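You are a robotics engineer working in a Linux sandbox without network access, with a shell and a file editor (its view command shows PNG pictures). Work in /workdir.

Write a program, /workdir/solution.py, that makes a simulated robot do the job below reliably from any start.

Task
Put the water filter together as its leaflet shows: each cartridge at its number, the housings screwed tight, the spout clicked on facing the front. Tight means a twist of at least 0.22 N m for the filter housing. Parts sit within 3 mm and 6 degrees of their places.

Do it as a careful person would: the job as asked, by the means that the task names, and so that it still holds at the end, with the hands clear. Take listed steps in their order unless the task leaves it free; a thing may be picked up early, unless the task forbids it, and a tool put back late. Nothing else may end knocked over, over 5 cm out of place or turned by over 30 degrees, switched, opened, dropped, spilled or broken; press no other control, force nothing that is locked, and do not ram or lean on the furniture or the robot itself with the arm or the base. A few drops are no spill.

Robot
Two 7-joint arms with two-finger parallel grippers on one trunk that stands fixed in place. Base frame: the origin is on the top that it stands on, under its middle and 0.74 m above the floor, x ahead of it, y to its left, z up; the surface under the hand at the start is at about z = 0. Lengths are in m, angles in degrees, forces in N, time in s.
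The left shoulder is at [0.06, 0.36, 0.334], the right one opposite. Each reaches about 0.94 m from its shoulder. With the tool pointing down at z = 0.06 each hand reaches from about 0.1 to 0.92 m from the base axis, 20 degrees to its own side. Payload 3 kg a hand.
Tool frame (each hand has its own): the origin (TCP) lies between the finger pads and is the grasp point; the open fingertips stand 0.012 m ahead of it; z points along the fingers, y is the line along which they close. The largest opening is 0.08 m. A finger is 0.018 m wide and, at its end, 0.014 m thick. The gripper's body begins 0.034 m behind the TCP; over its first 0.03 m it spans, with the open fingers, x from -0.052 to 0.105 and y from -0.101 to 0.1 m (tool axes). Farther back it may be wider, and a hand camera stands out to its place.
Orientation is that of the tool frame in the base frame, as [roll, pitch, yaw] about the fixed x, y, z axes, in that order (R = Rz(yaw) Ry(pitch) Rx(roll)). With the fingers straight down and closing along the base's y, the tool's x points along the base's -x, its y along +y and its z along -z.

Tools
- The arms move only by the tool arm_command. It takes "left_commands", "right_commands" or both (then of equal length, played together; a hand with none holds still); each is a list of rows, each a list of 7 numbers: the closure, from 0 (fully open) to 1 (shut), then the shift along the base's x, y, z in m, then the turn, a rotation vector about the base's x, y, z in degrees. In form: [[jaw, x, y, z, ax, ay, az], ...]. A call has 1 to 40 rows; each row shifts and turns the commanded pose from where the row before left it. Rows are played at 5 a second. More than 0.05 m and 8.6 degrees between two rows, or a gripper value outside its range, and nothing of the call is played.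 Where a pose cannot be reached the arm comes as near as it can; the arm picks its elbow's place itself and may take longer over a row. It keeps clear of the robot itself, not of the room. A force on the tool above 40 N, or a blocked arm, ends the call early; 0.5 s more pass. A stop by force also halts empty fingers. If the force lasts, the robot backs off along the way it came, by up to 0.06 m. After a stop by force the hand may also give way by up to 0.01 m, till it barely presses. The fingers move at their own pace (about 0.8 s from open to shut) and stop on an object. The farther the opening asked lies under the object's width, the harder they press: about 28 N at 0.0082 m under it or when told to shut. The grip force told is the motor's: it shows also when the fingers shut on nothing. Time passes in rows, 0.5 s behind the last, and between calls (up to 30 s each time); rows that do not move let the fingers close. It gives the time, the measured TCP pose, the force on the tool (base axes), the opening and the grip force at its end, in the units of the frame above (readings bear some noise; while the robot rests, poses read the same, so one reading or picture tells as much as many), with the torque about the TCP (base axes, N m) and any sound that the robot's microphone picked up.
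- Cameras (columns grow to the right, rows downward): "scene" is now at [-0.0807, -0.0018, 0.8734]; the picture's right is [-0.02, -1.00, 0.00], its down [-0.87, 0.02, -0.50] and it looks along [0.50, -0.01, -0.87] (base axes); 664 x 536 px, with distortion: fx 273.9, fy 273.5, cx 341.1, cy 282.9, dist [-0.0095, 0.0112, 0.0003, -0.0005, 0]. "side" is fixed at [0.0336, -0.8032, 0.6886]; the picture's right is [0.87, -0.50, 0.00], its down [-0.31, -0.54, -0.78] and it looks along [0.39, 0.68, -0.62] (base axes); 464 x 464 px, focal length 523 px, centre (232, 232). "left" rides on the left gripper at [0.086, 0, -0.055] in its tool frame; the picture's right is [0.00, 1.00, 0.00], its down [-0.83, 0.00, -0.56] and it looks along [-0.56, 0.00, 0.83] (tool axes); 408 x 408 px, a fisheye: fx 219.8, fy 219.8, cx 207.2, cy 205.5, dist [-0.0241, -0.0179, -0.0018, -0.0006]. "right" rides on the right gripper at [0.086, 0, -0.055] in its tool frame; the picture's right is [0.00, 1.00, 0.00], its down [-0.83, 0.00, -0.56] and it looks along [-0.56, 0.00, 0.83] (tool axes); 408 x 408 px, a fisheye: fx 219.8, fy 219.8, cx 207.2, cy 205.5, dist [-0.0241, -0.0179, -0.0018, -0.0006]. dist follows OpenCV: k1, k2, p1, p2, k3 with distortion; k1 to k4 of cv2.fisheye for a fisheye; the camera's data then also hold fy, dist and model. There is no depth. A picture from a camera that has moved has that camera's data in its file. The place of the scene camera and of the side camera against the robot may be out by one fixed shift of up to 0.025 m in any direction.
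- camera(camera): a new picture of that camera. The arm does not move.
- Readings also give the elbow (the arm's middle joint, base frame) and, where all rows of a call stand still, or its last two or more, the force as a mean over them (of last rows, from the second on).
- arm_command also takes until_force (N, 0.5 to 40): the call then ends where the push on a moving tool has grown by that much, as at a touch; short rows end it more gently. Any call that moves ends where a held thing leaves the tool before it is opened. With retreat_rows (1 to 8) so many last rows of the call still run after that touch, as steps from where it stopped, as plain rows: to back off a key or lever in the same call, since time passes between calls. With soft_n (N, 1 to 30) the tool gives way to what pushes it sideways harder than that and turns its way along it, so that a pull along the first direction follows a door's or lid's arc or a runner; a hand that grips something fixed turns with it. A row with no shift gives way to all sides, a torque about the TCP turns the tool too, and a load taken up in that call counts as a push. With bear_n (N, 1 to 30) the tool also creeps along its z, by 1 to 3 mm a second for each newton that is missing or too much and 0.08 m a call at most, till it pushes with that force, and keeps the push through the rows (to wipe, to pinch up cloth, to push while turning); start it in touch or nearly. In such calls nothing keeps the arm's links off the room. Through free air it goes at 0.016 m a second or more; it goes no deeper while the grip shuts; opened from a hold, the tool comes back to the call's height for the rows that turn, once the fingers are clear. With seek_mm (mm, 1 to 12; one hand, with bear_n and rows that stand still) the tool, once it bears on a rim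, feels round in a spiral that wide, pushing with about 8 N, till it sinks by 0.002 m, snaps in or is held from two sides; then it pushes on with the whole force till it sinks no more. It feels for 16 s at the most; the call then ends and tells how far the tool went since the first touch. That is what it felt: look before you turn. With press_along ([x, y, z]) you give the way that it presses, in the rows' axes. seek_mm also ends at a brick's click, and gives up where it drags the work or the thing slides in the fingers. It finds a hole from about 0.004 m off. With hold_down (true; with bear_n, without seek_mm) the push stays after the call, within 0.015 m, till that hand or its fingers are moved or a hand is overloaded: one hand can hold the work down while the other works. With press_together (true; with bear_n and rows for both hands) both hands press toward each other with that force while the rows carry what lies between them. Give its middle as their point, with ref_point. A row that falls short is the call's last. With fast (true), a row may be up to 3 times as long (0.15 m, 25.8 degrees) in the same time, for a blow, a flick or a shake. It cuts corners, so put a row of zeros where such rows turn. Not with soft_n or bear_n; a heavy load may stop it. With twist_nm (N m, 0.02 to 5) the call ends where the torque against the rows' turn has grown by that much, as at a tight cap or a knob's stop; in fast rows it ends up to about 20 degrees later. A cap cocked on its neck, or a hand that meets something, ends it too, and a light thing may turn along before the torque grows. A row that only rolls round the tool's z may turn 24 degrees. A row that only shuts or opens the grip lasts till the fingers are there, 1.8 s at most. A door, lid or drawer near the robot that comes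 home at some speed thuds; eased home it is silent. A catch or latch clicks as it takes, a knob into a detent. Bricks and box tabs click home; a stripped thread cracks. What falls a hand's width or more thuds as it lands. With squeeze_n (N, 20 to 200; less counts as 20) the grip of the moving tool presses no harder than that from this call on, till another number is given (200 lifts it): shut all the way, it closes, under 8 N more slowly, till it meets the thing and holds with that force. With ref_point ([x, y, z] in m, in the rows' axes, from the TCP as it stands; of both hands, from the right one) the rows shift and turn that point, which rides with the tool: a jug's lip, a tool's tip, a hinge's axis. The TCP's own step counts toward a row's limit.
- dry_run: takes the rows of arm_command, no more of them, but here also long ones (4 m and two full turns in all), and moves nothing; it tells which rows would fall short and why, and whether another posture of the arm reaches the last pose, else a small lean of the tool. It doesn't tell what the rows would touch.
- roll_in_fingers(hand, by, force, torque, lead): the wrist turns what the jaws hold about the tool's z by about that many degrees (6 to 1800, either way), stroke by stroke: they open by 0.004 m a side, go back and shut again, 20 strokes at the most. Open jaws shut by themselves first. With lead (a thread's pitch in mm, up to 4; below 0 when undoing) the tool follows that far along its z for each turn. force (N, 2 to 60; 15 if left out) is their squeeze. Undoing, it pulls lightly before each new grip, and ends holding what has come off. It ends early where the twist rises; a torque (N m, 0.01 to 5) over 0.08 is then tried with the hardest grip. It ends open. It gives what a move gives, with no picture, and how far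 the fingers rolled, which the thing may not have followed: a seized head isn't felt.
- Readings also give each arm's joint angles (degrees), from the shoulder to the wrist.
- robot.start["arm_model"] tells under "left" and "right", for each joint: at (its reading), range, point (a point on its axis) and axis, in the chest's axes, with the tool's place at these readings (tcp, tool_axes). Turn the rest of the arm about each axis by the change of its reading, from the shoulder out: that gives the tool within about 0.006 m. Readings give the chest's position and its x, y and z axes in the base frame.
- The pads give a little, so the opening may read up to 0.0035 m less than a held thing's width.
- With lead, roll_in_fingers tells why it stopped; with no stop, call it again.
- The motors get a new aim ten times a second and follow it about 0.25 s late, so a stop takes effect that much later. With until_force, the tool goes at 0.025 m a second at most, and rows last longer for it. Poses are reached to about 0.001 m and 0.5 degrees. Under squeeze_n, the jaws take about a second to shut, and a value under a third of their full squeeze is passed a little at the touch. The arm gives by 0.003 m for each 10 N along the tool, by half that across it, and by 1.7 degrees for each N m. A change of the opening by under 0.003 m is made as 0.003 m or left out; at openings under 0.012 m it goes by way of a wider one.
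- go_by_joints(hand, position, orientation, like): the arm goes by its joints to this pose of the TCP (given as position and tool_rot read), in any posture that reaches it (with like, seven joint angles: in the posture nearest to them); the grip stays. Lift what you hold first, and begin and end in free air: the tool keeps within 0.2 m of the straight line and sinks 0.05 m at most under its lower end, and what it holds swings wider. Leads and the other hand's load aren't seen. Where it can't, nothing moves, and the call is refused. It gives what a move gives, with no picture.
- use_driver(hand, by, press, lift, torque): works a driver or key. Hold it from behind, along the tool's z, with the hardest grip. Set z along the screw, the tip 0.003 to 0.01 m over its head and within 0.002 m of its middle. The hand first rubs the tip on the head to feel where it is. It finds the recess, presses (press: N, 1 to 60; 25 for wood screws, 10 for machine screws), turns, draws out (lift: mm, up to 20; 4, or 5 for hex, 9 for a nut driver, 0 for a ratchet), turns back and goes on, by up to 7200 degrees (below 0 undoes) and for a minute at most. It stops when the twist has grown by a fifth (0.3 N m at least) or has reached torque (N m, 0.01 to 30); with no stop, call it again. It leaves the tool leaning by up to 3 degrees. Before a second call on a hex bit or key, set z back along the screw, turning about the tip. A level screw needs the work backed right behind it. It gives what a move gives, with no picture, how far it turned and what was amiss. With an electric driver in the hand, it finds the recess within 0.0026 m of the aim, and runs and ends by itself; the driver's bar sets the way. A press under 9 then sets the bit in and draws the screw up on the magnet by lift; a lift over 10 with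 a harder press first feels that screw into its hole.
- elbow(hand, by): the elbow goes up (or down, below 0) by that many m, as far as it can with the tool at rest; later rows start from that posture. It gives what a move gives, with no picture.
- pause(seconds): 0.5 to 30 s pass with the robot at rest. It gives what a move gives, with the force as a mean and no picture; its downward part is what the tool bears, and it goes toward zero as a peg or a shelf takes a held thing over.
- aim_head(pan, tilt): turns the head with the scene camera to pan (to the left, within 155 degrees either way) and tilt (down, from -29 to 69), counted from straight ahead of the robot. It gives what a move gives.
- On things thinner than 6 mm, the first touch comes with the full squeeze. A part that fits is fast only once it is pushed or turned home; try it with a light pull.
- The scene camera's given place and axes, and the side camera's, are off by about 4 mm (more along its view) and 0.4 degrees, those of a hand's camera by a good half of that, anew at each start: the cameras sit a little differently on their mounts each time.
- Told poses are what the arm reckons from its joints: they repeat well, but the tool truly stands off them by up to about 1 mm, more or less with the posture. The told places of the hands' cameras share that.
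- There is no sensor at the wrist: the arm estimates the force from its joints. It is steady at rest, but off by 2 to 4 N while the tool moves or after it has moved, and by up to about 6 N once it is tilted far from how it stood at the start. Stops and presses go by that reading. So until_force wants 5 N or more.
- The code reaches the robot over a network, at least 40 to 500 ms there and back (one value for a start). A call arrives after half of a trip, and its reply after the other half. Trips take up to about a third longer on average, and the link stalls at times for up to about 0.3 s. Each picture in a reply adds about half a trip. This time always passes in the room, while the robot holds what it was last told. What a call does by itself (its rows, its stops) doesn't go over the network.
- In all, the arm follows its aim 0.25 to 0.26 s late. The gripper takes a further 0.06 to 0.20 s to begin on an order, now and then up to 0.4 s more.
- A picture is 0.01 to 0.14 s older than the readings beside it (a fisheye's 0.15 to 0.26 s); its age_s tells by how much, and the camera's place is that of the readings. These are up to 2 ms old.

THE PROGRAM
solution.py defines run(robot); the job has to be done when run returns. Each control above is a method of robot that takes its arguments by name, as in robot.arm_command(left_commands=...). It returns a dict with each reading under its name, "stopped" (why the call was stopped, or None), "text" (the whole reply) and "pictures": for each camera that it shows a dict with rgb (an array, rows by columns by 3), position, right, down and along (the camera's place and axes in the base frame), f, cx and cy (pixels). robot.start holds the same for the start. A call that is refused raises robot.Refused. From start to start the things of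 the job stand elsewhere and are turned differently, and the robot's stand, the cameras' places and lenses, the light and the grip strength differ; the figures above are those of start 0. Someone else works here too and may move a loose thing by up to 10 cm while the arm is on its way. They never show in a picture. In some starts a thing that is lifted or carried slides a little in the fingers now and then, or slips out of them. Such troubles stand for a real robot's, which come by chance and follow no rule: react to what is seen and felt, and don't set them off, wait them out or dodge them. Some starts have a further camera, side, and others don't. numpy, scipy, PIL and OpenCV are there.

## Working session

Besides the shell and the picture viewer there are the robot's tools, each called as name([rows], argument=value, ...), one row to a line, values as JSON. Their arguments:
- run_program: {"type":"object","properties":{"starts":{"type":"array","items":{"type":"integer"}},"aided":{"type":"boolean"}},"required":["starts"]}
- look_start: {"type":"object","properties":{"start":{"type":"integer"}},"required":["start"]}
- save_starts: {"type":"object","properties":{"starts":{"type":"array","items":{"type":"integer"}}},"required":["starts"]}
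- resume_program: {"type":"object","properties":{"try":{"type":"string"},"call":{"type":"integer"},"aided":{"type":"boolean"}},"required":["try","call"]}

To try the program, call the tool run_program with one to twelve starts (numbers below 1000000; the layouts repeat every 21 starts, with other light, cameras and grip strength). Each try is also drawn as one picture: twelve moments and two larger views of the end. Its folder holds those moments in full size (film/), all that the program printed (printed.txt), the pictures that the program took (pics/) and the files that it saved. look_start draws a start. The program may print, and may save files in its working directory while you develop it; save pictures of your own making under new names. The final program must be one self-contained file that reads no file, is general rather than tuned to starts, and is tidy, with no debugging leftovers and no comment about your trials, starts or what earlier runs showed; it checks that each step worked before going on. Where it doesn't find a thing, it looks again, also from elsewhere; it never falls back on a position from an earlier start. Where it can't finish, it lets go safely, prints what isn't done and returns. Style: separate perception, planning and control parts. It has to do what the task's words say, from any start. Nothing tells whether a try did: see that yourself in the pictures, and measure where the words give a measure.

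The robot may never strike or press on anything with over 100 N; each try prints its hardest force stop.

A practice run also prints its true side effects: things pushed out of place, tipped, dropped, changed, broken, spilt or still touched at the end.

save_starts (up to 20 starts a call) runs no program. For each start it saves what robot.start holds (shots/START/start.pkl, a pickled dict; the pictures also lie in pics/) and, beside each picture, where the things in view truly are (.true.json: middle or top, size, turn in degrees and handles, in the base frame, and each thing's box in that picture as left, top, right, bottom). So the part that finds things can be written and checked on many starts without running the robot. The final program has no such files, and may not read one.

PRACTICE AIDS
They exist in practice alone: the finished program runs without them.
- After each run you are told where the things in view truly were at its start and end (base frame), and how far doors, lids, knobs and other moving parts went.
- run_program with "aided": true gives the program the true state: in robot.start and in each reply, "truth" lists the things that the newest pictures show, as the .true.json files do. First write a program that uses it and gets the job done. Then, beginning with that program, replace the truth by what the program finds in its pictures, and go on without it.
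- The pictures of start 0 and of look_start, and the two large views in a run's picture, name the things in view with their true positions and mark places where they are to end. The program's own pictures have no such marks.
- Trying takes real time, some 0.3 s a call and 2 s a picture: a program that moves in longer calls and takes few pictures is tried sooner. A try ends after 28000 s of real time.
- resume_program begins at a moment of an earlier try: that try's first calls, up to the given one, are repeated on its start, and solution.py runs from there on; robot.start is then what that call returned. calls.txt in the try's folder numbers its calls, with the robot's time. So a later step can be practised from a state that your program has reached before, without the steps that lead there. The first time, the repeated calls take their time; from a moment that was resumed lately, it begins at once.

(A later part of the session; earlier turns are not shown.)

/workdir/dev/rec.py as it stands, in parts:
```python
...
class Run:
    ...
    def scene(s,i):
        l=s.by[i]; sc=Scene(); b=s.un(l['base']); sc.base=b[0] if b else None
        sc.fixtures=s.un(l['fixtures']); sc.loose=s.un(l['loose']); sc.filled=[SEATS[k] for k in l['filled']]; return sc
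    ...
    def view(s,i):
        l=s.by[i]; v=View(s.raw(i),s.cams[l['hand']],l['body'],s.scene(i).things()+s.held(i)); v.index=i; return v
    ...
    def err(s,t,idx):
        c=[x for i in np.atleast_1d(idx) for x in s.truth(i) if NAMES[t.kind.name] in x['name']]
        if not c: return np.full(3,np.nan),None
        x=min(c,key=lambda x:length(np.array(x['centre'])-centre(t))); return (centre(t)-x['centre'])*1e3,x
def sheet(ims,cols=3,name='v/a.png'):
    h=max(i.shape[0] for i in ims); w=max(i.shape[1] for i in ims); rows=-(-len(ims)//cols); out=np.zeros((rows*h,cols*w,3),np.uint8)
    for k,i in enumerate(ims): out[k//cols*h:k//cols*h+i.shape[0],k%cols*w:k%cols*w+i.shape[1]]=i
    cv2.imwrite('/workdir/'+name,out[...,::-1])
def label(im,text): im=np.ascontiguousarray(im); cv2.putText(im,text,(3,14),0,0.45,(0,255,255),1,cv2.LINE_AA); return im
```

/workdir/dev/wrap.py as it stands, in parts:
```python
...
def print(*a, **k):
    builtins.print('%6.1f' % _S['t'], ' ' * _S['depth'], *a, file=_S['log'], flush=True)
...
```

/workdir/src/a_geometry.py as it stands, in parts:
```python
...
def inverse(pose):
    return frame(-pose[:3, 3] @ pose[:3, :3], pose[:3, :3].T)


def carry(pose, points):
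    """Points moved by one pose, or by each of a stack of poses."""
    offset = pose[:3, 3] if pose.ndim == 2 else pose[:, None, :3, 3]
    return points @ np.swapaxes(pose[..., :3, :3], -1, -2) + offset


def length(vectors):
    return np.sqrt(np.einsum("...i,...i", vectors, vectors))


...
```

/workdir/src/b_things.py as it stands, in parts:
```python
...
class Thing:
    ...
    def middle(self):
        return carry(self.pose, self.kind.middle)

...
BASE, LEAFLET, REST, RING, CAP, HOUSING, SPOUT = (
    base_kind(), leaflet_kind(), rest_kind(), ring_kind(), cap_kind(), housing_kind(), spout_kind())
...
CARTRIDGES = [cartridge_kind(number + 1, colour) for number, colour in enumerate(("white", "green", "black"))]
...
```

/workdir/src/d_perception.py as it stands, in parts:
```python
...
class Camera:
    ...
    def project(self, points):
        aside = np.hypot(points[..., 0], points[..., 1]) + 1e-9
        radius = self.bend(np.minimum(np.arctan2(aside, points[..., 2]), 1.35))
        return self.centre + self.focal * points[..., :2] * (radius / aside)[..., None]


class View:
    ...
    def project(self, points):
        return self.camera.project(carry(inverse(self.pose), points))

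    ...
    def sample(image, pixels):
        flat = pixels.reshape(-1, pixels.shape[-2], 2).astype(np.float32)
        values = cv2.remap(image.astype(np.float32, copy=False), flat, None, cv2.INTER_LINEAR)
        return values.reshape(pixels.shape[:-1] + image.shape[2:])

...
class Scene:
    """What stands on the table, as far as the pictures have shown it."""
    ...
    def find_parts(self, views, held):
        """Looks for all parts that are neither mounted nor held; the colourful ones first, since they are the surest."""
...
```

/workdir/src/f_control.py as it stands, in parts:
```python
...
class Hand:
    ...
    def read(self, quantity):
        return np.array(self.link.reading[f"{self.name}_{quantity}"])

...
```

```bash
cd /workdir && cat src/f_control.py src/g_job.py
```

```text
# ======================================================================================
# Control
# ======================================================================================

FULL_OPENING = 0.08
ROW_TURN, ROW_ROLL, MOST_ROWS = 8.0, 20.0, 40
BRISK, STEADY, CREEP = 0.025, 0.012, 0.002
LONGEST_HOP = 75.0
SQUEEZE, RING_SQUEEZE = 40, 20


class Link:
    """Passes calls on to the robot and keeps its latest readings."""

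    def __init__(self, robot):
        self.robot, self.reading = robot, robot.start

    def call(self, control, **arguments):
        try:
            reply = getattr(self.robot, control)(**arguments)
        except self.robot.Refused as refusal:
            raise Setback(f"{control} was refused: {refusal}") from refusal
        if "left_position" in reply:
            self.reading = reply
        return reply


class Hand:
    """One arm with its gripper: the readings and the elementary moves. `load` is what it holds, in the tool's frame."""

    def __init__(self, name, link):
        self.name, self.link, self.arm = name, link, Arm(name, link.reading)
        self.closure = float(np.clip(1 - self.gap / FULL_OPENING, 0, 1))
        self.load = None

    def read(self, quantity):
        return np.array(self.link.reading[f"{self.name}_{quantity}"])

    @property
    def pose(self):
        return frame(self.read("position"), Rotation.from_euler("xyz", self.read("tool_rot"), degrees=True).as_matrix())

    @property
    def joints(self):
        return self.read("joint angles")

    @property
    def gap(self):
        return float(self.read("finger_gap"))

    @property
    def carried(self):
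        return Thing(self.load.kind, self.pose @ self.load.pose)

    def grips(self, kind):
        return 0.5 * grip_width(kind) < self.gap < grip_width(kind) + 0.004

    def body(self):
        """Balls that cover the arm as it stands."""
        middles, radii = self.arm.placed_balls(self.joints, np.zeros((0, 4)))
        gripper = np.vstack([HAND_BALLS, finger_balls(self.gap)])
        return np.vstack([np.c_[middles[0], radii], np.c_[carry(self.pose, gripper[:, :3]), gripper[:, 3]],
                          STAND_BALLS + (*self.arm.shoulder[:2], 0, 0)])

    def rows(self, steps):
        return {f"{self.name}_commands": [[self.closure, *map(float, step)] for step in steps]}

    def play(self, steps, **options):
        """Plays the steps and tells why they were stopped, if they were."""
        for first in range(0, len(steps), MOST_ROWS):
            reply = self.link.call("arm_command", **self.rows(steps[first:first + MOST_ROWS]), **options)
            if reply["stopped"]:
                return reply["stopped"]
        return None

    def steps_to(self, goal, pace):
        step = step_between(self.pose, goal)
        count = int(max(length(step[:3]) / pace, length(step[3:]) / ROW_TURN)) + 1
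        return [step / count] * count

    def can_reach(self, *goals):
        """Whether the robot itself finds the straight ways through these poses open."""
        steps = [step_between(start, goal) for start, goal in zip((self.pose,) + goals, goals)]
        return "every row is in reach" in self.link.call("dry_run", **self.rows(steps))["text"]

    def glide(self, goal, pace=STEADY, **options):
        """A straight move through free air."""
        stop = self.play(self.steps_to(goal, pace), **options)
        if stop:
            raise Setback(f"the {self.name} hand was stopped: {stop}")
        if length(self.pose[:3, 3] - goal[:3, 3]) > 0.012:
            raise Setback(f"the {self.name} hand fell short")

    def settle(self, goal, point=np.zeros(3), tolerance=0.0005):
        """Corrects what is left after a move, until a point of the tool's frame is where it should be."""
        for _ in range(4):
            step = step_between(self.pose, goal)
            if length(carry(goal, point) - carry(self.pose, point)) < tolerance and length(step[3:]) < 0.6:
                return
            self.play(self.steps_to(stepped(self.pose, 0.8 * step), 2 * CREEP))

    def feel_down(self, depth, force, pace=CREEP):
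        """Creeps down and tells whether the push rose to that force."""
        return bool(self.play(self.steps_to(shift(0, 0, -depth) @ self.pose, pace), until_force=force))

    def roll(self, degrees, sink=0.0, pace=ROW_ROLL, **options):
        """Turns the tool about its own z and tells why that was stopped, if it was."""
        count = int(abs(degrees) / pace) + 1
        return self.play([np.r_[-sink * Z, degrees * self.pose[:3, 2]] / count] * count, **options)

    def wait(self, rows=1, **options):
        return self.play([np.zeros(6)] * rows, **options)

    def open_to(self, opening):
        self.closure, self.load = float(np.clip(1 - opening / FULL_OPENING, 0, 1)), None
        if abs(self.gap - opening) > 0.001:
            self.wait()

    def clamp(self, squeeze):
        self.closure = 1.0
        self.wait(squeeze_n=squeeze)

    def hop(self, joints, splits=2):
        """A straight move of the joints, in shorter parts where it is long or the robot refuses it."""
        if effort(self.joints, joints) <= LONGEST_HOP:
            goal = self.arm.tool_poses(joints)[0]
            try:
                reply = self.link.call("go_by_joints", hand=self.name, position=goal[:3, 3].tolist(), like=joints.tolist(),
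                                       orientation=Rotation.from_matrix(goal[:3, :3]).as_euler("xyz", degrees=True).tolist())
            except Setback:
                if not splits:
                    raise
                splits -= 1
            else:
                if reply["stopped"]:
                    raise Setback(f"the {self.name} arm was stopped: {reply['stopped']}")
                return
        self.hop((self.joints + joints) / 2, splits)
        self.hop(joints, splits)

    def withdraw(self):
        """Rises clear of the table: straight up with a load, else back along the fingers."""
        if self.load:
            way = (CARRYING_HEIGHT - self.carried.pose[2, 3]) * Z
        else:
            way = back_way(self.pose, max(LIFT + PAD_TIP - self.pose[2, 3], 0.07 * (self.pose[2, 3] < 0.16)))
        if way[2] > 0.01:
            self.glide(shift(way) @ self.pose, BRISK)

    def tool_for(self, target):
        """The tool pose that brings the load to the target; a round load keeps its spin."""
        if self.load.kind.symmetric:
            axis = self.carried.pose[:3, 2]
            upright = turn(unit(np.cross(axis, Z)), angle_between(axis, Z)) @ self.carried.pose
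            target = frame(target[:3, 3], upright[:3, :3])
        return target @ inverse(self.load.pose)


class Crew:
    """Both hands at the table: looking, travelling, picking up and putting down."""

    def __init__(self, robot):
        self.link = Link(robot)
        self.hands = {name: Hand(name, self.link) for name in HANDS}
        self.cameras = {name: Camera(robot.start["pictures"][name]) for name in HANDS}
        self.scene = Scene()
        self.planner = Planner(self.scene, self.hands)
        self.calibrated, self.surveys = set(), 0
        self.hand, self.reach = self.hands["left"], None

    def held(self):
        return [hand.carried for hand in self.hands.values() if hand.load]

    def look(self):
        picture = self.link.call("camera", camera=self.hand.name)["pictures"][self.hand.name]
        body = np.vstack([hand.body() for hand in self.hands.values()] + [POST_BALLS])
        return View(picture, self.cameras[self.hand.name], body, self.scene.things() + self.held())

    def move_arm(self, name, joints):
        hand = self.hands[name]
        if effort(hand.joints, joints) > 3:
            for posture in self.planner.route(name, joints):
                hand.hop(posture)

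    def park(self, name):
        if effort(self.hands[name].joints, self.planner.parking[name]) > 15:
            self.move_arm(name, self.planner.parking[name])

    def travel(self, name, joints):
        """Makes that hand the one at work, with the other out of its way, and brings it to a posture."""
        self.park(HANDS[name == "left"])
        self.hand = self.hands[name]
        self.move_arm(name, joints)

    def begin(self, reach):
        """Goes to the start of a reach and makes sure that the arm can go on from there."""
        if not reach:
            raise Setback("there is no way for a hand to get there")
        self.reach = reach
        self.travel(reach.hand, reach.joints)
        if not self.hand.can_reach(reach.tool):
            raise Setback(f"the {reach.hand} arm cannot make its reach")

    def view_from(self, name, tool):
        """Views from a tool pose: one, or none if the arm cannot get there."""
        reach = self.planner.best(name, bare_reaches([(tool, 0)], FULL_OPENING, 0.01), CAUTIONS[1])
        if not reach:
            return []
        self.travel(name, reach.joints)
        return [self.look()]

    def survey(self):
        """Looks over the whole table, from other places each time."""
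        self.surveys += 1
        views = []
        for side, name in (0.42, "right"), (0.42, "left"), (0.13, "left"), (0.13, "right"):
            views += self.view_from(name, lookout(name, side, self.surveys - 1))
            if side < 0.2 and name not in self.calibrated:
                self.scene.find_fixtures(views)
                for tool in base_lookouts(self.scene.base, self.hands[name].arm):
                    views += self.view_from(name, tool)
                self.scene.calibrate(self.cameras[name], [view for view in views if view.camera is self.cameras[name]])
                self.calibrated.add(name)
        self.scene.find_parts(views, [thing.kind for thing in self.held()])

    def follow_part(self, reach):
        """Looks at the part ahead of the hand and corrects the reach for it."""
        view, part, before = self.look(), reach.part, reach.part.pose
        self.scene.track(part, view)
        self.scene.track_neighbours(part.middle, view)
        step = step_between(reach.tool, part.pose @ inverse(before) @ reach.tool)
        if length(step[:3]) > 0.015 or length(step[3:]) > 15:
            self.reach = None
            raise Setback(f"the {part.kind.name} has moved")
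        reach.tool = stepped(reach.tool, step)
        if not self.planner.is_clear(reach):
            raise Setback(f"there is no room around the {part.kind.name}")

    def pick_up(self, reach):
        hand, part = self.hands[reach.hand], reach.part
        hand.open_to(grip_opening(part.kind))
        self.begin(reach)
        self.follow_part(reach)
        hand.glide(shift(back_way(reach.tool, 0.04)) @ reach.tool)
        self.follow_part(reach)
        if part.kind is RING:
            self.straddle_wall(reach.tool)
        else:
            hand.glide(reach.tool, 0.005, until_force=9)
            hand.settle(reach.tool, tolerance=0.001)
        in_hand = inverse(hand.pose) @ part.pose
        hand.clamp(RING_SQUEEZE if part.kind is RING else SQUEEZE)
        if not hand.grips(part.kind):
            hand.open_to(grip_opening(part.kind))
            raise Setback(f"the fingers missed the {part.kind.name}")
        self.scene.loose.remove(part)
        hand.load = Thing(part.kind, shift(0, (inverse(reach.grip.tool) - in_hand)[1] @ (*part.kind.middle, 1), 0) @ in_hand)
        hand.glide(shift(reach.way_out) @ hand.pose, 0.016)
        self.check_load(self.look())

    def straddle_wall(self, tool):
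        """Brings the fingertips down on both sides of a ring's wall, to just above what the ring lies on."""
        hand, above = self.hand, shift(0, 0, 0.007) @ tool
        hand.glide(above, 0.006)
        hand.settle(above, tolerance=0.0007)
        hand.feel_down(0.012, 5, 0.001)
        if abs(hand.pose[2, 3] - tool[2, 3]) > 0.003:
            raise Setback("the fingers did not get down beside the ring")
        hand.settle(frame((*tool[:2, 3], hand.pose[2, 3] + 0.0008), tool[:3, :3]))

    def check_load(self, view):
        """Makes sure that the part is still held, and finds how it lies in the fingers by now."""
        hand = self.hand
        if not hand.grips(hand.load.kind):
            raise Setback(f"the {hand.load.kind.name} has left the fingers")
        hand.load = find_in_hand(hand.load, hand.pose, view, self.scene.things()) or hand.load

    def set_down(self, reach):
        """Stands the held part up on the table."""
        self.begin(reach)
        hand, view, kind = self.hand, self.look(), self.hand.load.kind
        self.check_load(view)
        self.scene.track_neighbours(reach.target[:3, 3], view, self.held())
        if nearest_surface(self.scene.things(), carry(reach.target, kind.skin)).min() < 0.005:
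            raise Setback("the free spot has been taken")
        hand.glide(hand.tool_for(shift(0, 0, 0.01) @ reach.target))
        hand.feel_down(0.014, 6)
        if hand.carried.pose[2, 3] > 0.004:
            raise Setback(f"the {kind.name} did not reach the table")
        spot = shift(hand.carried.pose[:3, 3] * (1, 1, 0))
        self.scene.loose.append(Thing(kind, spot if kind.symmetric else spot @ frame(0 * Z, reach.target[:3, :3])))
        hand.open_to(grip_opening(kind))
        hand.withdraw()

    def recover(self):
        """Gets the hand at work into the clear after a setback, and tells whether it has lost its load."""
        hand = self.hand
        if self.reach:
            self.planner.failed.append(self.reach)
        self.reach, loaded = None, bool(hand.load)
        for _ in range(2):
            if hand.load and not hand.grips(hand.load.kind):
                hand.load = None
            with contextlib.suppress(Setback):
                hand.withdraw()
        return loaded and not hand.load


# ======================================================================================
# The job
# ======================================================================================

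ATTEMPTS = 10
PUSH = 32
TIGHT = 0.4


class Assembly:
    """Fills the seats one after the other, in the leaflet's order."""

    def __init__(self, robot):
        self.crew = Crew(robot)
        self.scene, self.planner = self.crew.scene, self.crew.planner
        self.done, self.in_doubt = [], True

    def carry_out(self):
        for hand in self.crew.hands.values():
            hand.glide(shift(0, 0, max(0.38 - hand.pose[2, 3], 0)) @ hand.pose, BRISK)
        for seat in SEATS:
            self.complete(seat)
            self.done.append(seat)

    def complete(self, seat):
        for attempt in range(1, ATTEMPTS + 1):
            try:
                if seat not in self.scene.filled:
                    self.bring(seat)
                self.secure(seat)
                return
            except Setback as setback:
                print(f"{seat.name}: {setback}")
                lost = self.crew.recover()
                self.in_doubt |= lost or attempt % 3 == 0
        raise Setback(f"{seat.name} could not be fitted")

    def bring(self, seat):
        """Gets a part onto its seat, by way of the table where one grip does not serve or a neighbour is in the way."""
        crew = self.crew
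        for _ in range(5):
            if not crew.hand.load:
                if self.in_doubt or not any(part.kind is seat.kind for part in self.scene.loose):
                    crew.survey()
                    self.in_doubt = False
                crew.pick_up(self.planner.next_pick(seat))
            reach, seated = self.planner.next_place(crew.hand.name, seat)
            if seated:
                return self.insert(seat, reach)
            crew.set_down(reach)
        raise Setback("the part could not be got into a grip that serves")

    def insert(self, seat, reach):
        crew = self.crew
        crew.begin(reach)
        hand = crew.hand
        for clearance in (0.02, 0.0005 if seat.kind is RING else 0.004):
            view = crew.look()
            crew.check_load(view)
            self.scene.track_base(view, crew.held())
            above = hand.tool_for(shift(0, 0, seat.entry + clearance) @ self.scene.place_of(seat))
            hand.glide(above, STEADY if clearance > 0.01 else 0.005)
        hand.settle(above, hand.load.pose[:3, 3], 0.0004)
        if seat.kind is RING:
            hand.open_to(0.0095)
        else:
            self.lower(seat)
            hand.open_to(grip_opening(seat.kind))
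        self.scene.filled.append(seat)
        hand.withdraw()

    def lower(self, seat):
        """Lowers the held part until it bears, feeling round where it catches on a rim, and pushes it home."""
        hand = self.crew.hand
        rest = self.scene.place_of(seat)[2, 3] + THREAD_LENGTH * (seat.kind is HOUSING)

        def height():
            return hand.carried.pose[2, 3] - rest

        for _ in range(3):
            if height() > seat.entry - 0.008:
                hand.feel_down(height() - seat.entry + 0.012, 9)
            if 0.012 < height() < seat.entry - 0.008:
                hand.feel_down(height() - 0.008, 12, 0.005)
            if height() < 0.012 and height() < seat.entry - 0.003:
                hand.feel_down(height() + 0.003, 9)
                break
            hand.wait(5, bear_n=12, seek_mm=4, press_along=[0, 0, -1])
        if not hand.grips(seat.kind):
            raise Setback("the part has left the fingers")
        if height() > min(0.012, seat.entry - 0.003):
            raise Setback("the part does not go on")
        if seat.kind is not HOUSING:
            hand.feel_down(height() + 0.012, PUSH - 9)

    def inspect(self, seat):
        """The part on a seat, with its pose in the seat's frame."""
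        crew, middle = self.crew, carry(self.scene.place_of(seat), seat.kind.middle)
        ahead = carry(inverse(crew.hand.pose), middle)
        if length(ahead[:2]) > 0.06 or not 0 < ahead[2] < 0.22:
            tools = [(shift(middle + 0.09 * Z) @ spin @ pointing_down(0), 0) for spin in SPINS]
            crew.begin(self.planner.best_at_any_caution(HANDS, lambda: bare_reaches(tools, FULL_OPENING, 0.05)))
        view = crew.look()
        self.scene.track_base(view)
        part = self.scene.inspect(seat, view)
        if not part:
            self.scene.filled.remove(seat)
            self.in_doubt = True
            raise Setback("the part is not on its seat")
        return part

    def secure(self, seat):
        """Looks at a part that has been let go on its seat, and works on it until it is home."""
        if seat.kind is HOUSING:
            self.inspect(seat)
            self.screw(seat)
        for attempt in range(4):
            part = self.inspect(seat)
            if is_home(part):
                return
            if seat.kind is RING:
                self.smooth(seat, part, attempt)
            elif seat.kind is HOUSING:
                self.screw(seat)
            else:
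                self.press(seat, part)
        self.scene.filled.remove(seat)
        self.scene.loose.append(Thing(seat.kind, self.scene.place_of(seat) @ part.pose))
        raise Setback("the part does not go home")

    def smooth(self, seat, ring, attempt):
        """Pushes a cocked ring down with a finger on either side of the neck, one of them over its raised side."""
        crew, place, wide = self.crew, self.scene.place_of(seat), 0.0455
        raised = heading(-(place @ ring.pose)[:2, 2])
        tools = [(shift(place[:3, 3] + 0.042 * Z) @ pointing_down(raised + 90 + half + off), 4 * abs(off))
                 for half in (0, 180) for off in (0, 15, -15, 30, -30)]
        crew.begin(self.planner.best_at_any_caution(HANDS, lambda: bare_reaches(tools, wide, 0.08)))
        hand, above = crew.hand, crew.reach.tool
        hand.open_to(0.036 if attempt % 2 else wide)
        hand.glide(above)
        hand.settle(above)
        if attempt % 2:
            hand.feel_down(0.013, 6)
            hand.open_to(wide)
        for twist in (12, -24, 24, -12):
            depth = min(hand.pose[2, 3] - place[2, 3] - 0.0185, 0.007)
            if hand.roll(twist, depth, 5, until_force=14):
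                break
        hand.withdraw()

    def press(self, seat, part):
        """Pushes a part home from above with the shut fingertips."""
        crew = self.crew
        top = carry(self.scene.place_of(seat) @ part.pose, (part.kind.height + 0.006) * Z)
        tools = [(shift(top) @ spin @ pointing_down(0, tilt) @ shift(0, 0, -PAD_TIP), 4 * abs(tilt))
                 for spin in SPINS for tilt in (0, 12, -12)]
        crew.begin(self.planner.best_at_any_caution(HANDS, lambda: bare_reaches(tools, 0.0, 0.07)))
        crew.hand.open_to(0.0)
        crew.hand.glide(crew.reach.tool)
        crew.hand.feel_down(0.04, 38)
        crew.hand.withdraw()

    def screw(self, seat):
        """Screws a housing down stroke by stroke until it stops, then tightens it."""
        crew, opening = self.crew, grip_width(HOUSING) + 0.011
        grip_point = carry(self.scene.place_of(seat), (HOUSING.height - 0.01) * Z)
        reach, stroke = self.planner.screwing(grip_point, opening)
        crew.begin(reach)
        hand = crew.hand
        hand.open_to(opening)
        hand.glide(shift(0, 0, 0.035) @ reach.tool)
        hand.glide(reach.tool, 0.005, until_force=9)
        for _ in range(int(1800 / stroke)):
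            hand.settle(reach.tool, tolerance=0.0008)
            hand.clamp(SQUEEZE)
            if not hand.grips(HOUSING):
                raise Setback("the fingers missed the housing")
            start = hand.joints[6]
            stopped = hand.roll(stroke, THREAD_PITCH * stroke / 360, 15, twist_nm=TIGHT)
            tight = stopped and all(hand.roll(16, pace=2, twist_nm=TIGHT) for _ in range(2))
            hand.open_to(opening)
            if tight:
                return hand.withdraw()
            hand.roll(hand.joints[6] - start, hand.pose[2, 3] - reach.tool[2, 3])
        hand.withdraw()

    def finish(self):
        """Puts down whatever is still held and clears the table of both arms."""
        crew = self.crew
        for _ in range(3):
            try:
                if crew.hand.load:
                    crew.set_down(self.planner.next_place(crew.hand.name, None)[0])
                for name in (crew.hand.name,) + HANDS:
                    crew.park(name)
                return
            except Setback as setback:
                print(f"Clearing up: {setback}")
                crew.recover()


def is_home(part):
    """Whether a part, with its pose in its seat's frame, sits as it should."""
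    askew = 0 if part.kind.symmetric else abs(heading(part.pose[:2, 0]))
    return length(part.middle - part.kind.middle) < 0.002 and part.lean < 4.5 and askew < 4.5


def run(robot):
    assembly = Assembly(robot)
    try:
        assembly.carry_out()
    except Setback as setback:
        print(f"Stopped: {setback}")
    assembly.finish()
    left = [seat.name for seat in SEATS if seat not in assembly.done]
    print("Not done: " + ", ".join(left) if left else "The water filter is put together.")
```

```bash
cd /workdir && cat dev/wrap.py dev/rec.py dev/offline.py dev/sub.py build.sh dev/brief.sh dev/only_survey.py; ls runs
```

```text
# ---------------------------------------------------------------- development wrapper
import pickle, time, builtins, traceback, sys
np.set_printoptions(precision=1, suppress=True, linewidth=200)
_S = dict(t=0.0, truth={}, depth=0, log=None, record=[])
def print(*a, **k):
    builtins.print('%6.1f' % _S['t'], ' ' * _S['depth'], *a, file=_S['log'], flush=True)
_NAMES = {'ring': 'sealing', 'cartridge 1': 'sediment', 'cartridge 2': 'carbon', 'cartridge 3': 'block', 'cap': 'end cap', 'housing': 'housing', 'spout': 'spout', 'base': 'base', 'rest': 'rest', 'leaflet': 'leaflet'}
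def _centre(t):
    if t.kind is SPOUT: return carry(t.pose, np.array([-0.0245, 0, 0.0315]))
    if t.kind is BASE: return carry(t.pose, np.array([0, -0.0152, 0.03]))
    return t.middle
def _vs(t):
    c = [x for x in _S['truth'] if _NAMES[t.kind.name] in x['name']]
    s = '%s at %s lean %.1f' % (t.kind.name, _centre(t) * 1e3, t.lean) + ('' if t.kind.symmetric else ' yaw %.1f' % heading(t.pose[:2, 0]))
    if not c: return s
    x = min(c, key=lambda x: length(np.array(x['centre']) - _centre(t)))
    return s + ' | err %s true tilt %s' % ((_centre(t) - x['centre']) * 1e3, x['tilt']) + ('' if t.kind.symmetric else ' yaw %s' % ((x['yaw'] + 270) % 360 - 180))
class _Recorder:
    def __init__(s, robot):
        s._r = robot; s.Refused = robot.Refused; s.start = {k: v for k, v in robot.start.items() if k != 'truth'}
        _S['truth'] = robot.start.get('truth') or []; _S['record'].append(('start', None, robot.start))
    def __getattr__(s, name):
        def call(**k):
            try: rep = getattr(s._r, name)(**k)
            except s.Refused as e:
                _S['record'].append((name, k, str(e))); print('!! refused', name, e); raise
            _S['record'].append((name, k, rep)); _S['t'] = rep.get('time_s', _S['t'])
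            if rep.get('truth'): _S['truth'] = rep['truth']
            h = k.get('hand') or k.get('camera') or ('left' if 'left_commands' in k else 'right')
            ex = {a: v for a, v in rep.items() if not a.startswith(('stop', 'left_', 'right_', 'chest', 'head', 'left j', 'right j')) and a not in ('text', 'truth', 'pictures', 'time_s', 'arm_model') and v is not None}
            if name == 'dry_run':
                if 'every row is in reach' not in rep['text']: print('!! dry', rep['text'][:300])
            elif name == 'camera': print('. #%d cam' % (len(_S['record']) - 1), h[0])
            else:
                rows = k.get(h + '_commands'); opts = {a: v for a, v in k.items() if a not in ('hand', 'position', 'like', 'orientation', h + '_commands')}
                d = '' if rows is None else '%d x %s' % (len(rows), np.sum(rows, 0)[1:] * [1e3, 1e3, 1e3, 1, 1, 1])
                print('. #%d' % (len(_S['record']) - 1), name[:3], h[0], d, opts or '', '->', np.array(rep[h + '_position']) * 1e3, np.array(rep[h + '_tool_rot']), 'F', np.array(rep[h + '_ft_force']), 'Mz', rep[h + '_moment'][2], 'gap %.1f' % (rep[h + '_finger_gap'] * 1e3), rep[h + '_grip_force'], ('STOP ' + rep['stopped'][:110]) if rep['stopped'] else '', ex or '')
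            return {a: v for a, v in rep.items() if a != 'truth'}
        return call
def _short(a):
    if isinstance(a, Seat): return a.name
    if isinstance(a, Thing): return _vs(a)
    if isinstance(a, Reach): return '<%s %s tilt %.0f yaw %.0f cost %.0f q %s>' % (a.hand, a.tool[:3, 3] * 1e3, angle_between(-a.tool[:3, 2], Z) * np.sign(a.tool[2, 0] + 1e-9), heading(-a.tool[:2, 0]), a.cost, None if a.joints is None else a.joints.round())
    if isinstance(a, tuple): return ' '.join(_short(x) for x in a)
    if isinstance(a, (str, bool, int, float, np.integer)): return str(a)
    return ''
def _trace(cls, name, after=None):
    f = getattr(cls, name)
    def g(self, *a, **k):
        t0 = time.process_time()
        if not after: print('>', name, _short(a[:1] if name in ('smooth', 'press') else a))
        _S['depth'] += 1; _S['stack'].append(name + ' ' + (a[0].name if a and isinstance(a[0], Seat) else a[0].part.kind.name if a and isinstance(a[0], Reach) and a[0].part else ''))
        try: r = f(self, *a, **k)
        finally: _S['depth'] -= 1; _S['stack'].pop()
        if after: print('=', name, after(self, a, r), '(%.1fs)' % (time.process_time() - t0))
        return r
    setattr(cls, name, g)
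for _c, _ns in ((Assembly, 'complete insert lower secure smooth press screw finish'), (Crew, 'survey pick_up set_down recover')):
    for _n in _ns.split(): _trace(_c, _n)
for _n in ('next_pick', 'next_place', 'screwing'): _trace(Planner, _n, lambda s, a, r: _short(r))
_trace(Scene, 'find_parts', lambda s, a, r: '\n' + '\n'.join('          ' + _vs(t) for t in [s.base] + s.fixtures + s.loose))
_trace(Scene, 'calibrate', lambda s, a, r: str(a[0].error * [1e3, 1e3, 1e3, 10, 10, 10]))
_trace(Scene, 'track', lambda s, a, r: _vs(a[0]))
_trace(Scene, 'track_base', lambda s, a, r: _vs(s.base))
_trace(Scene, 'inspect', lambda s, a, r: 'None' if r is None else 'off %s ' % ((r.middle - r.kind.middle) * 1e3) + _vs(Thing(r.kind, s.place_of(a[0]) @ r.pose)))
_trace(Crew, 'check_load', lambda s, a, r: 'in tool %s %s ' % (s.hand.load.middle * 1e3, np.degrees(s.hand.load.pose[:2, 2])) + _vs(s.hand.carried))
_S['looks'] = []; _S['stack'] = []
_look = Crew.look
def _look2(s):
    v = _look(s); pack = lambda ts: [(t.kind.name, t.pose.copy()) for t in ts]
    _S['looks'].append(dict(index=len(_S['record']) - 1, hand=s.hand.name, tool=s.hand.pose, body=np.vstack([h.body() for h in s.hands.values()] + [POST_BALLS]),
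        error=s.cameras[s.hand.name].error.copy(), base=pack([s.scene.base] if s.scene.base else []), fixtures=pack(s.scene.fixtures), loose=pack(s.scene.loose), held=pack(s.held()),
        filled=[SEATS.index(x) for x in s.scene.filled], stack=list(_S['stack']), survey=s.surveys, readings={k: v for k, v in s.link.reading.items() if k.startswith(HANDS)}))
    return v
Crew.look = _look2
_run = run
def run(robot):
    _S['log'] = _S['log'] or open('log.txt', 'w')
    try: _run(_Recorder(robot))
    except BaseException: print(traceback.format_exc())
    finally:
        if _S['log'] is not sys.stdout: pickle.dump((_S['record'], _S['looks']), open('record.pkl', 'wb'))
exec(open('/workdir/dev/offline.py').read())
KINDS={k.name:k for k in [BASE,LEAFLET,REST,RING,CAP,HOUSING,SPOUT]+CARTRIDGES}
NAMES={'ring':'sealing','cartridge 1':'sediment','cartridge 2':'carbon','cartridge 3':'block','cap':'end cap','housing':'housing','spout':'spout','base':'base','rest':'rest','leaflet':'leaflet'}
def centre(t):
    if t.kind is SPOUT: return carry(t.pose,np.array([-0.0245,0,0.0315]))
    if t.kind is BASE: return carry(t.pose,np.array([0,-0.0152,0.03]))
    if t.kind is LEAFLET: return carry(t.pose,np.array([0.0965,0,0.133]))
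    return t.middle
class Run:
        s.path=path; s.record,s.looks=pickle.load(open(path+'/record.pkl','rb'))
        s.cams={h:Camera(s.record[0][2]['pictures'][h]) for h in HANDS}
        for l in s.looks: s.cams[l['hand']].error=l['error']
        s.by={l['index']:l for l in s.looks}
    def un(s,ts): return [Thing(KINDS[n],p.copy()) for n,p in ts]
    def scene(s,i):
        l=s.by[i]; sc=Scene(); b=s.un(l['base']); sc.base=b[0] if b else None
        sc.fixtures=s.un(l['fixtures']); sc.loose=s.un(l['loose']); sc.filled=[SEATS[k] for k in l['filled']]; return sc
    def held(s,i): return s.un(s.by[i]['held'])
    def raw(s,i): return s.record[i][2]['pictures'][s.by[i]['hand']]
    def view(s,i):
        l=s.by[i]; v=View(s.raw(i),s.cams[l['hand']],l['body'],s.scene(i).things()+s.held(i)); v.index=i; return v
    def truth(s,i): return s.record[i][2].get('truth') or []
    def tagged(s,word,survey=None): return [l['index'] for l in s.looks if l['stack'] and word in l['stack'][-1] and survey in (None,l['survey'])]
    def err(s,t,idx):
        c=[x for i in np.atleast_1d(idx) for x in s.truth(i) if NAMES[t.kind.name] in x['name']]
        if not c: return np.full(3,np.nan),None
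        x=min(c,key=lambda x:length(np.array(x['centre'])-centre(t))); return (centre(t)-x['centre'])*1e3,x
def sheet(ims,cols=3,name='v/a.png'):
    h=max(i.shape[0] for i in ims); w=max(i.shape[1] for i in ims); rows=-(-len(ims)//cols); out=np.zeros((rows*h,cols*w,3),np.uint8)
    for k,i in enumerate(ims): out[k//cols*h:k//cols*h+i.shape[0],k%cols*w:k%cols*w+i.shape[1]]=i
    cv2.imwrite('/workdir/'+name,out[...,::-1])
def label(im,text): im=np.ascontiguousarray(im); cv2.putText(im,text,(3,14),0,0.45,(0,255,255),1,cv2.LINE_AA); return im
import pickle,sys,time,glob,os
sys.path.insert(0,'/workdir'); sys.path.insert(0,'/workdir/dev')
from util_truth import truth
for f in sorted(glob.glob('/workdir/src/[a-z]_*.py')): exec(compile(open(f).read(),f,'exec'))
exec(open('/workdir/dev/truthlib.py').read())
np.set_printoptions(precision=3,suppress=True,linewidth=170)
def all_balls(start,reading,hand):
    out=[]
    for h in HANDS:
        arm=Arm(h,start); m,r=arm.placed_balls(reading[h+'_joint angles'],np.zeros((0,4)))
        out.append(np.c_[m[0],r])
        T=frame(reading[h+'_position'],Rotation.from_euler('xyz',reading[h+'_tool_rot'],degrees=True).as_matrix())
        b=np.vstack([HAND_BALLS,finger_balls(reading[h+'_finger_gap'])]); out.append(np.c_[carry(T,b[:,:3]),b[:,3]])
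        out.append(STAND_BALLS+(*arm.shoulder[:2],0,0))
    return np.vstack(out+[POST_BALLS])
def load_run(path):
    D=pickle.load(open(path+'/shots.pkl','rb')); things=true_things(D['truth']); cams={}
    for s in D['shots']:
        cam=cams.setdefault(s['hand'],Camera(s['picture']))
        s['view']=View(s['picture'],cam,all_balls(D['start'],s['reading'],s['hand']),[t for t in things if t.kind in (BASE,LEAFLET)] if s['tag']!='survey' else [])
    return D['shots'],things,cams
def draw(view,things,others=(),scale=3,box=None,raw=None):
    im=(np.clip(view.rgb*100,0,255)).astype(np.uint8) if raw is None else raw.copy(); im[~view.open]//=2
    im=cv2.resize(im,None,fx=scale,fy=scale,interpolation=cv2.INTER_CUBIC)
    for t in things:
        p=visible_edges(t,view,[o for o in others if o is not t and o.kind is not t.kind or length(o.middle-t.middle)>0.02])[0]
        if len(p):
            for q in (view.project(p)+0.5)*scale-0.5: cv2.circle(im,(int(round(q[0]*4)),int(round(q[1]*4))),4,(255,255,0),-1,cv2.LINE_AA,2)
    if box is not None:
        c=(view.project(box[0])*scale).astype(int); h=box[1]*scale; im=np.pad(im,((h,h),(h,h),(0,0))); c=np.clip(c,0,408*scale); im=im[c[1]:c[1]+2*h,c[0]:c[0]+2*h]
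    return np.ascontiguousarray(im)
import vis
def residuals(thing,views,others,reach=2.5):
    """per edge-sample residual in mm (outward positive) using groups"""
    out=[]
    for v in views:
        points,tangents,outward,tones=visible_edges(thing,v,others)
        if not len(points): continue
        pixels=v.project(points); sl=np.stack([v.project(points+1e-5*a)-pixels for a in np.eye(3)],-1)/1e-5
        n=unit(np.einsum("npx,nx->np",sl,tangents))[:,::-1]*(1,-1); pulls=np.einsum("np,npx->nx",n,sl); sg=np.sign(np.sum(pulls*outward,1,keepdims=True)); n=n*sg; pulls=pulls*sg
        o,c=edge_offsets(v,pixels,n,tones,reach)
        out.append(np.c_[o/np.sum(pulls*outward,1)*1e3,c,o])
    return np.vstack(out) if out else np.zeros((0,3))
def with_edges(kind,edges):
    k=copy.copy(kind); k.edges=edges; return k
import glob
def sub(old, new, count=1):
    hits=[p for p in sorted(glob.glob('/workdir/src/[a-z]_*.py')) if old in open(p).read()]
    assert len(hits)==1, (hits, old)
    s=open(hits[0]).read(); assert count!=1 or s.count(old)==1, ('ambiguous', old); open(hits[0],'w').write(s.replace(old,new))
def between(start, end, new):
    hits=[p for p in sorted(glob.glob('/workdir/src/[a-z]_*.py')) if start in open(p).read()]
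    assert len(hits)==1, (hits, start)
    s=open(hits[0]).read(); assert s.count(start)==1,('ambiguous',start); i=s.index(start); j=s.index(end,i+len(start)) if end else len(s)
    open(hits[0],'w').write(s[:i]+new+s[j:])
#!/bin/bash
cd /workdir; cat src/[a-z]_*.py "$@" > solution.py; python -m py_compile solution.py && wc -l solution.py
#!/bin/bash
# the log without the single calls, but with stops
grep -vE '^ *[0-9.]+ +\. #' "$1/log.txt" | sed -E 's/ q \[[^]]*\]//; s/ +/ /g' | grep -vE "> (pick_up|insert|secure|lower)|track_base" | cut -c1-${2:-170}
def _only(self):
    for hand in self.crew.hands.values(): hand.glide(shift(0, 0, max(0.38 - hand.pose[2, 3], 0)) @ hand.pose, BRISK)
    Scene.find_parts = lambda *a: None
    self.crew.survey(); self.crew.survey()
Assembly.carry_out = _only
003_start2
004_start0
005_start0
006_start0
007_start0
008_start0
009_start0
010_start0
011_start0
012_start0
013_start11
013_start3
014_start0
014_start11
014_start14
014_start9
015_start10
015_start14
015_start18
015_start6
016_start0
017_start0
018_start0
018_start21
019_start0
019_start42
020_start22
020_start23
020_start24
020_start27
021_start0
022_start1
022_start11
022_start12
022_start13
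022_start15
022_start2
022_start3
022_start4
022_start5
022_start7
022_start9
```

```bash
cd /workdir && cat > dev/eval_survey.py <<'EOF'
import sys
exec(open('/workdir/dev/rec.py').read())
LOG=[]
_best=best_of
def best_of(j):
    LOG.append(sorted([(m,t) for m,t in j],key=lambda p:-p[0])); return _best(j)
for path in sys.argv[1:]:
    R=Run(path)
    for sv in (1,2):
        idx=[l['index'] for l in R.looks if l['survey']==sv and 'survey' in l['stack'][-1]]
        if not idx: continue
        views=[R.view(i) for i in idx]; sc=Scene(); sc.base=R.scene(R.looks[-1]['index']).base; LOG.clear(); t0=time.process_time()
        sc.find_parts(views,[])
        out=[]
        for t in sc.fixtures+sc.loose:
            e,x=R.err(t,[l['index'] for l in R.looks]); L=[l for l in LOG if l and l[0][1] is t][0]
            rival=max([m for m,u in L if length(u.middle-t.middle)>0.04],default=0)
            bad=length(e)>6
            if bad or t.kind in (SPOUT,CARTRIDGES[0],CARTRIDGES[2]) or L[0][0]<0.35:
                out.append('%s%s %.2f/%.2f e%.0f%s'%('!!' if bad else '',t.kind.name.replace('cartridge ','c'),L[0][0],rival,length(e),' at %s'%(t.middle[:2]*1e3).round() if bad else ''))
        print(path[9:],sv,len(views),'n=%d'%len(sc.loose),'%.0fs'%(time.process_time()-t0),' | '.join(out),flush=True)
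EOF
export OPENBLAS_NUM_THREADS=1; (timeout 550 python dev/eval_survey.py runs/022_start{1,2,3,4,5,7} > /tmp/a.txt 2>&1 &  timeout 550 python dev/eval_survey.py runs/022_start{9,11,12,13,15} > /tmp/b.txt 2>&1; wait); cat /tmp/a.txt /tmp/b.txt
```

```text
start1 1 10 n=13 20s rest 0.26/0.15 e2 | c3 0.54/0.13 e1 | c1 0.45/0.12 e1 | !!spout 0.33/0.19 e7 at [433.  60.]
start1 2 4 n=13 9s c3 0.60/0.21 e1 | c1 0.54/0.15 e1 | !!spout 0.35/0.23 e10 at [431.  62.]
start2 1 10 n=13 18s rest 0.31/0.00 e1 | c3 0.58/0.17 e1 | c1 0.41/0.13 e1 | spout 0.38/0.22 e3
start2 2 4 n=13 8s c3 0.63/0.27 e1 | !!c1 0.23/0.12 e1105 at [  30. -685.] | spout 0.37/0.23 e6
start3 1 10 n=10 16s c3 0.52/0.13 e3 | !!c1 0.19/0.16 e421 at [651. 678.] | spout 0.34/0.20 e1
start3 2 4 n=13 8s c3 0.69/0.27 e1 | !!c1 0.28/0.08 e1088 at [  25. -685.] | spout 0.40/0.19 e2
start4 1 10 n=13 17s rest 0.32/0.16 e0 | c3 0.51/0.16 e1 | c1 0.39/0.11 e0 | !!spout 0.20/0.12 e651 at [551. 667.]
start4 2 4 n=13 8s c3 0.54/0.13 e2 | c1 0.42/0.23 e1 | spout 0.46/0.20 e2
start5 1 10 n=13 19s c3 0.57/0.23 e2 | c1 0.40/0.16 e1 | spout 0.40/0.26 e1
start5 2 4 n=13 8s c3 0.67/0.27 e2 | !!c1 0.26/0.09 e550 at [ -5. 641.] | spout 0.39/0.26 e4
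start7 1 9 n=13 17s rest 0.32/0.01 e1 | c3 0.55/0.17 e2 | c1 0.43/0.18 e1 | spout 0.32/0.15 e1
start7 2 4 n=13 9s c3 0.63/0.35 e1 | c1 0.54/0.14 e1 | spout 0.39/0.20 e2
start9 1 10 n=13 18s rest 0.35/0.00 e1 | c3 0.61/0.20 e1 | !!c1 0.26/0.19 e1131 at [   0. -689.] | !!spout 0.21/0.14 e639 at [557. 686.]
start9 2 4 n=13 8s c3 0.83/0.21 e2 | !!c1 0.23/0.05 e1113 at [  35. -685.] | spout 0.45/0.16 e1
start11 1 10 n=12 16s !!ring 0.17/0.14 e26 at [504. 267.] | !!ring 0.16/0.14 e24 at [351. 247.] | c3 0.49/0.27 e1 | !!c1 0.31/0.24 e1135 at [ -58. -642.] | spout 0.32/0.12 e1
start11 2 4 n=13 8s c3 0.51/0.20 e1 | c1 0.49/0.27 e1 | spout 0.39/0.26 e1
start12 1 10 n=13 20s rest 0.35/0.00 e2 | c3 0.57/0.16 e2 | c1 0.41/0.18 e2 | spout 0.32/0.18 e4
start12 2 4 n=13 9s c3 0.66/0.16 e2 | c1 0.59/0.07 e2 | spout 0.40/0.23 e3
start13 1 10 n=13 18s rest 0.30/0.05 e2 | c3 0.51/0.15 e2 | c1 0.37/0.09 e1 | spout 0.32/0.18 e1
start13 2 4 n=13 8s c3 0.65/0.29 e2 | c1 0.54/0.18 e1 | spout 0.41/0.23 e3
start15 1 10 n=13 19s rest 0.33/0.06 e1 | c3 0.58/0.19 e2 | c1 0.48/0.13 e1 | spout 0.34/0.20 e1
start15 2 4 n=13 9s c3 0.76/0.25 e2 | c1 0.53/0.14 e1 | spout 0.38/0.16 e4
```

```bash
cd /workdir && cat > /tmp/t.py <<'EOF'
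exec(open('/workdir/dev/rec.py').read())
def top(views,x=(-0.25,0.9),y=(-0.85,0.85),res=0.003):
    xs=np.arange(x[1],x[0],-res); ys=np.arange(y[1],y[0],-res); P=np.stack(np.meshgrid(xs,ys,[0.],indexing='ij'),-1)[:,:,0]
    S=0;W=1e-6
    for v in views:
        px=v.project(P); w=v.sample(v.open,px)*(carry(inverse(v.pose),P)[...,2]>0.05); S=S+v.sample(v.rgb,px)*w[...,None]; W=W+w
    im=np.clip(S/W[...,None]*110,0,255).astype(np.uint8); im=np.ascontiguousarray(im)
    for g in (-0.6,0,0.6): cv2.line(im,(int((y[1]-g)/res),0),(int((y[1]-g)/res),8),(255,0,0),2)
    for g in (0,0.7): cv2.line(im,(0,int((x[1]-g)/res)),(8,int((x[1]-g)/res)),(255,0,0),2)
    return im
ims=[]
for n in (2,3,5,9,11,4):
    R=Run('runs/022_start%d'%n); ims.append(label(top([R.view(l['index']) for l in R.looks]),str(n)))
    print(n,R.scene(R.looks[-1]['index']).base.middle)
sheet(ims,3)
EOF
OPENBLAS_NUM_THREADS=1 timeout 300 python /tmp/t.py
```

```text
2 [0.27  0.022 0.03 ]
3 [0.269 0.022 0.03 ]
5 [ 0.32  -0.028  0.03 ]
9 [0.37  0.021 0.03 ]
11 [0.369 0.022 0.031]
4 [ 0.319 -0.029  0.031]
```

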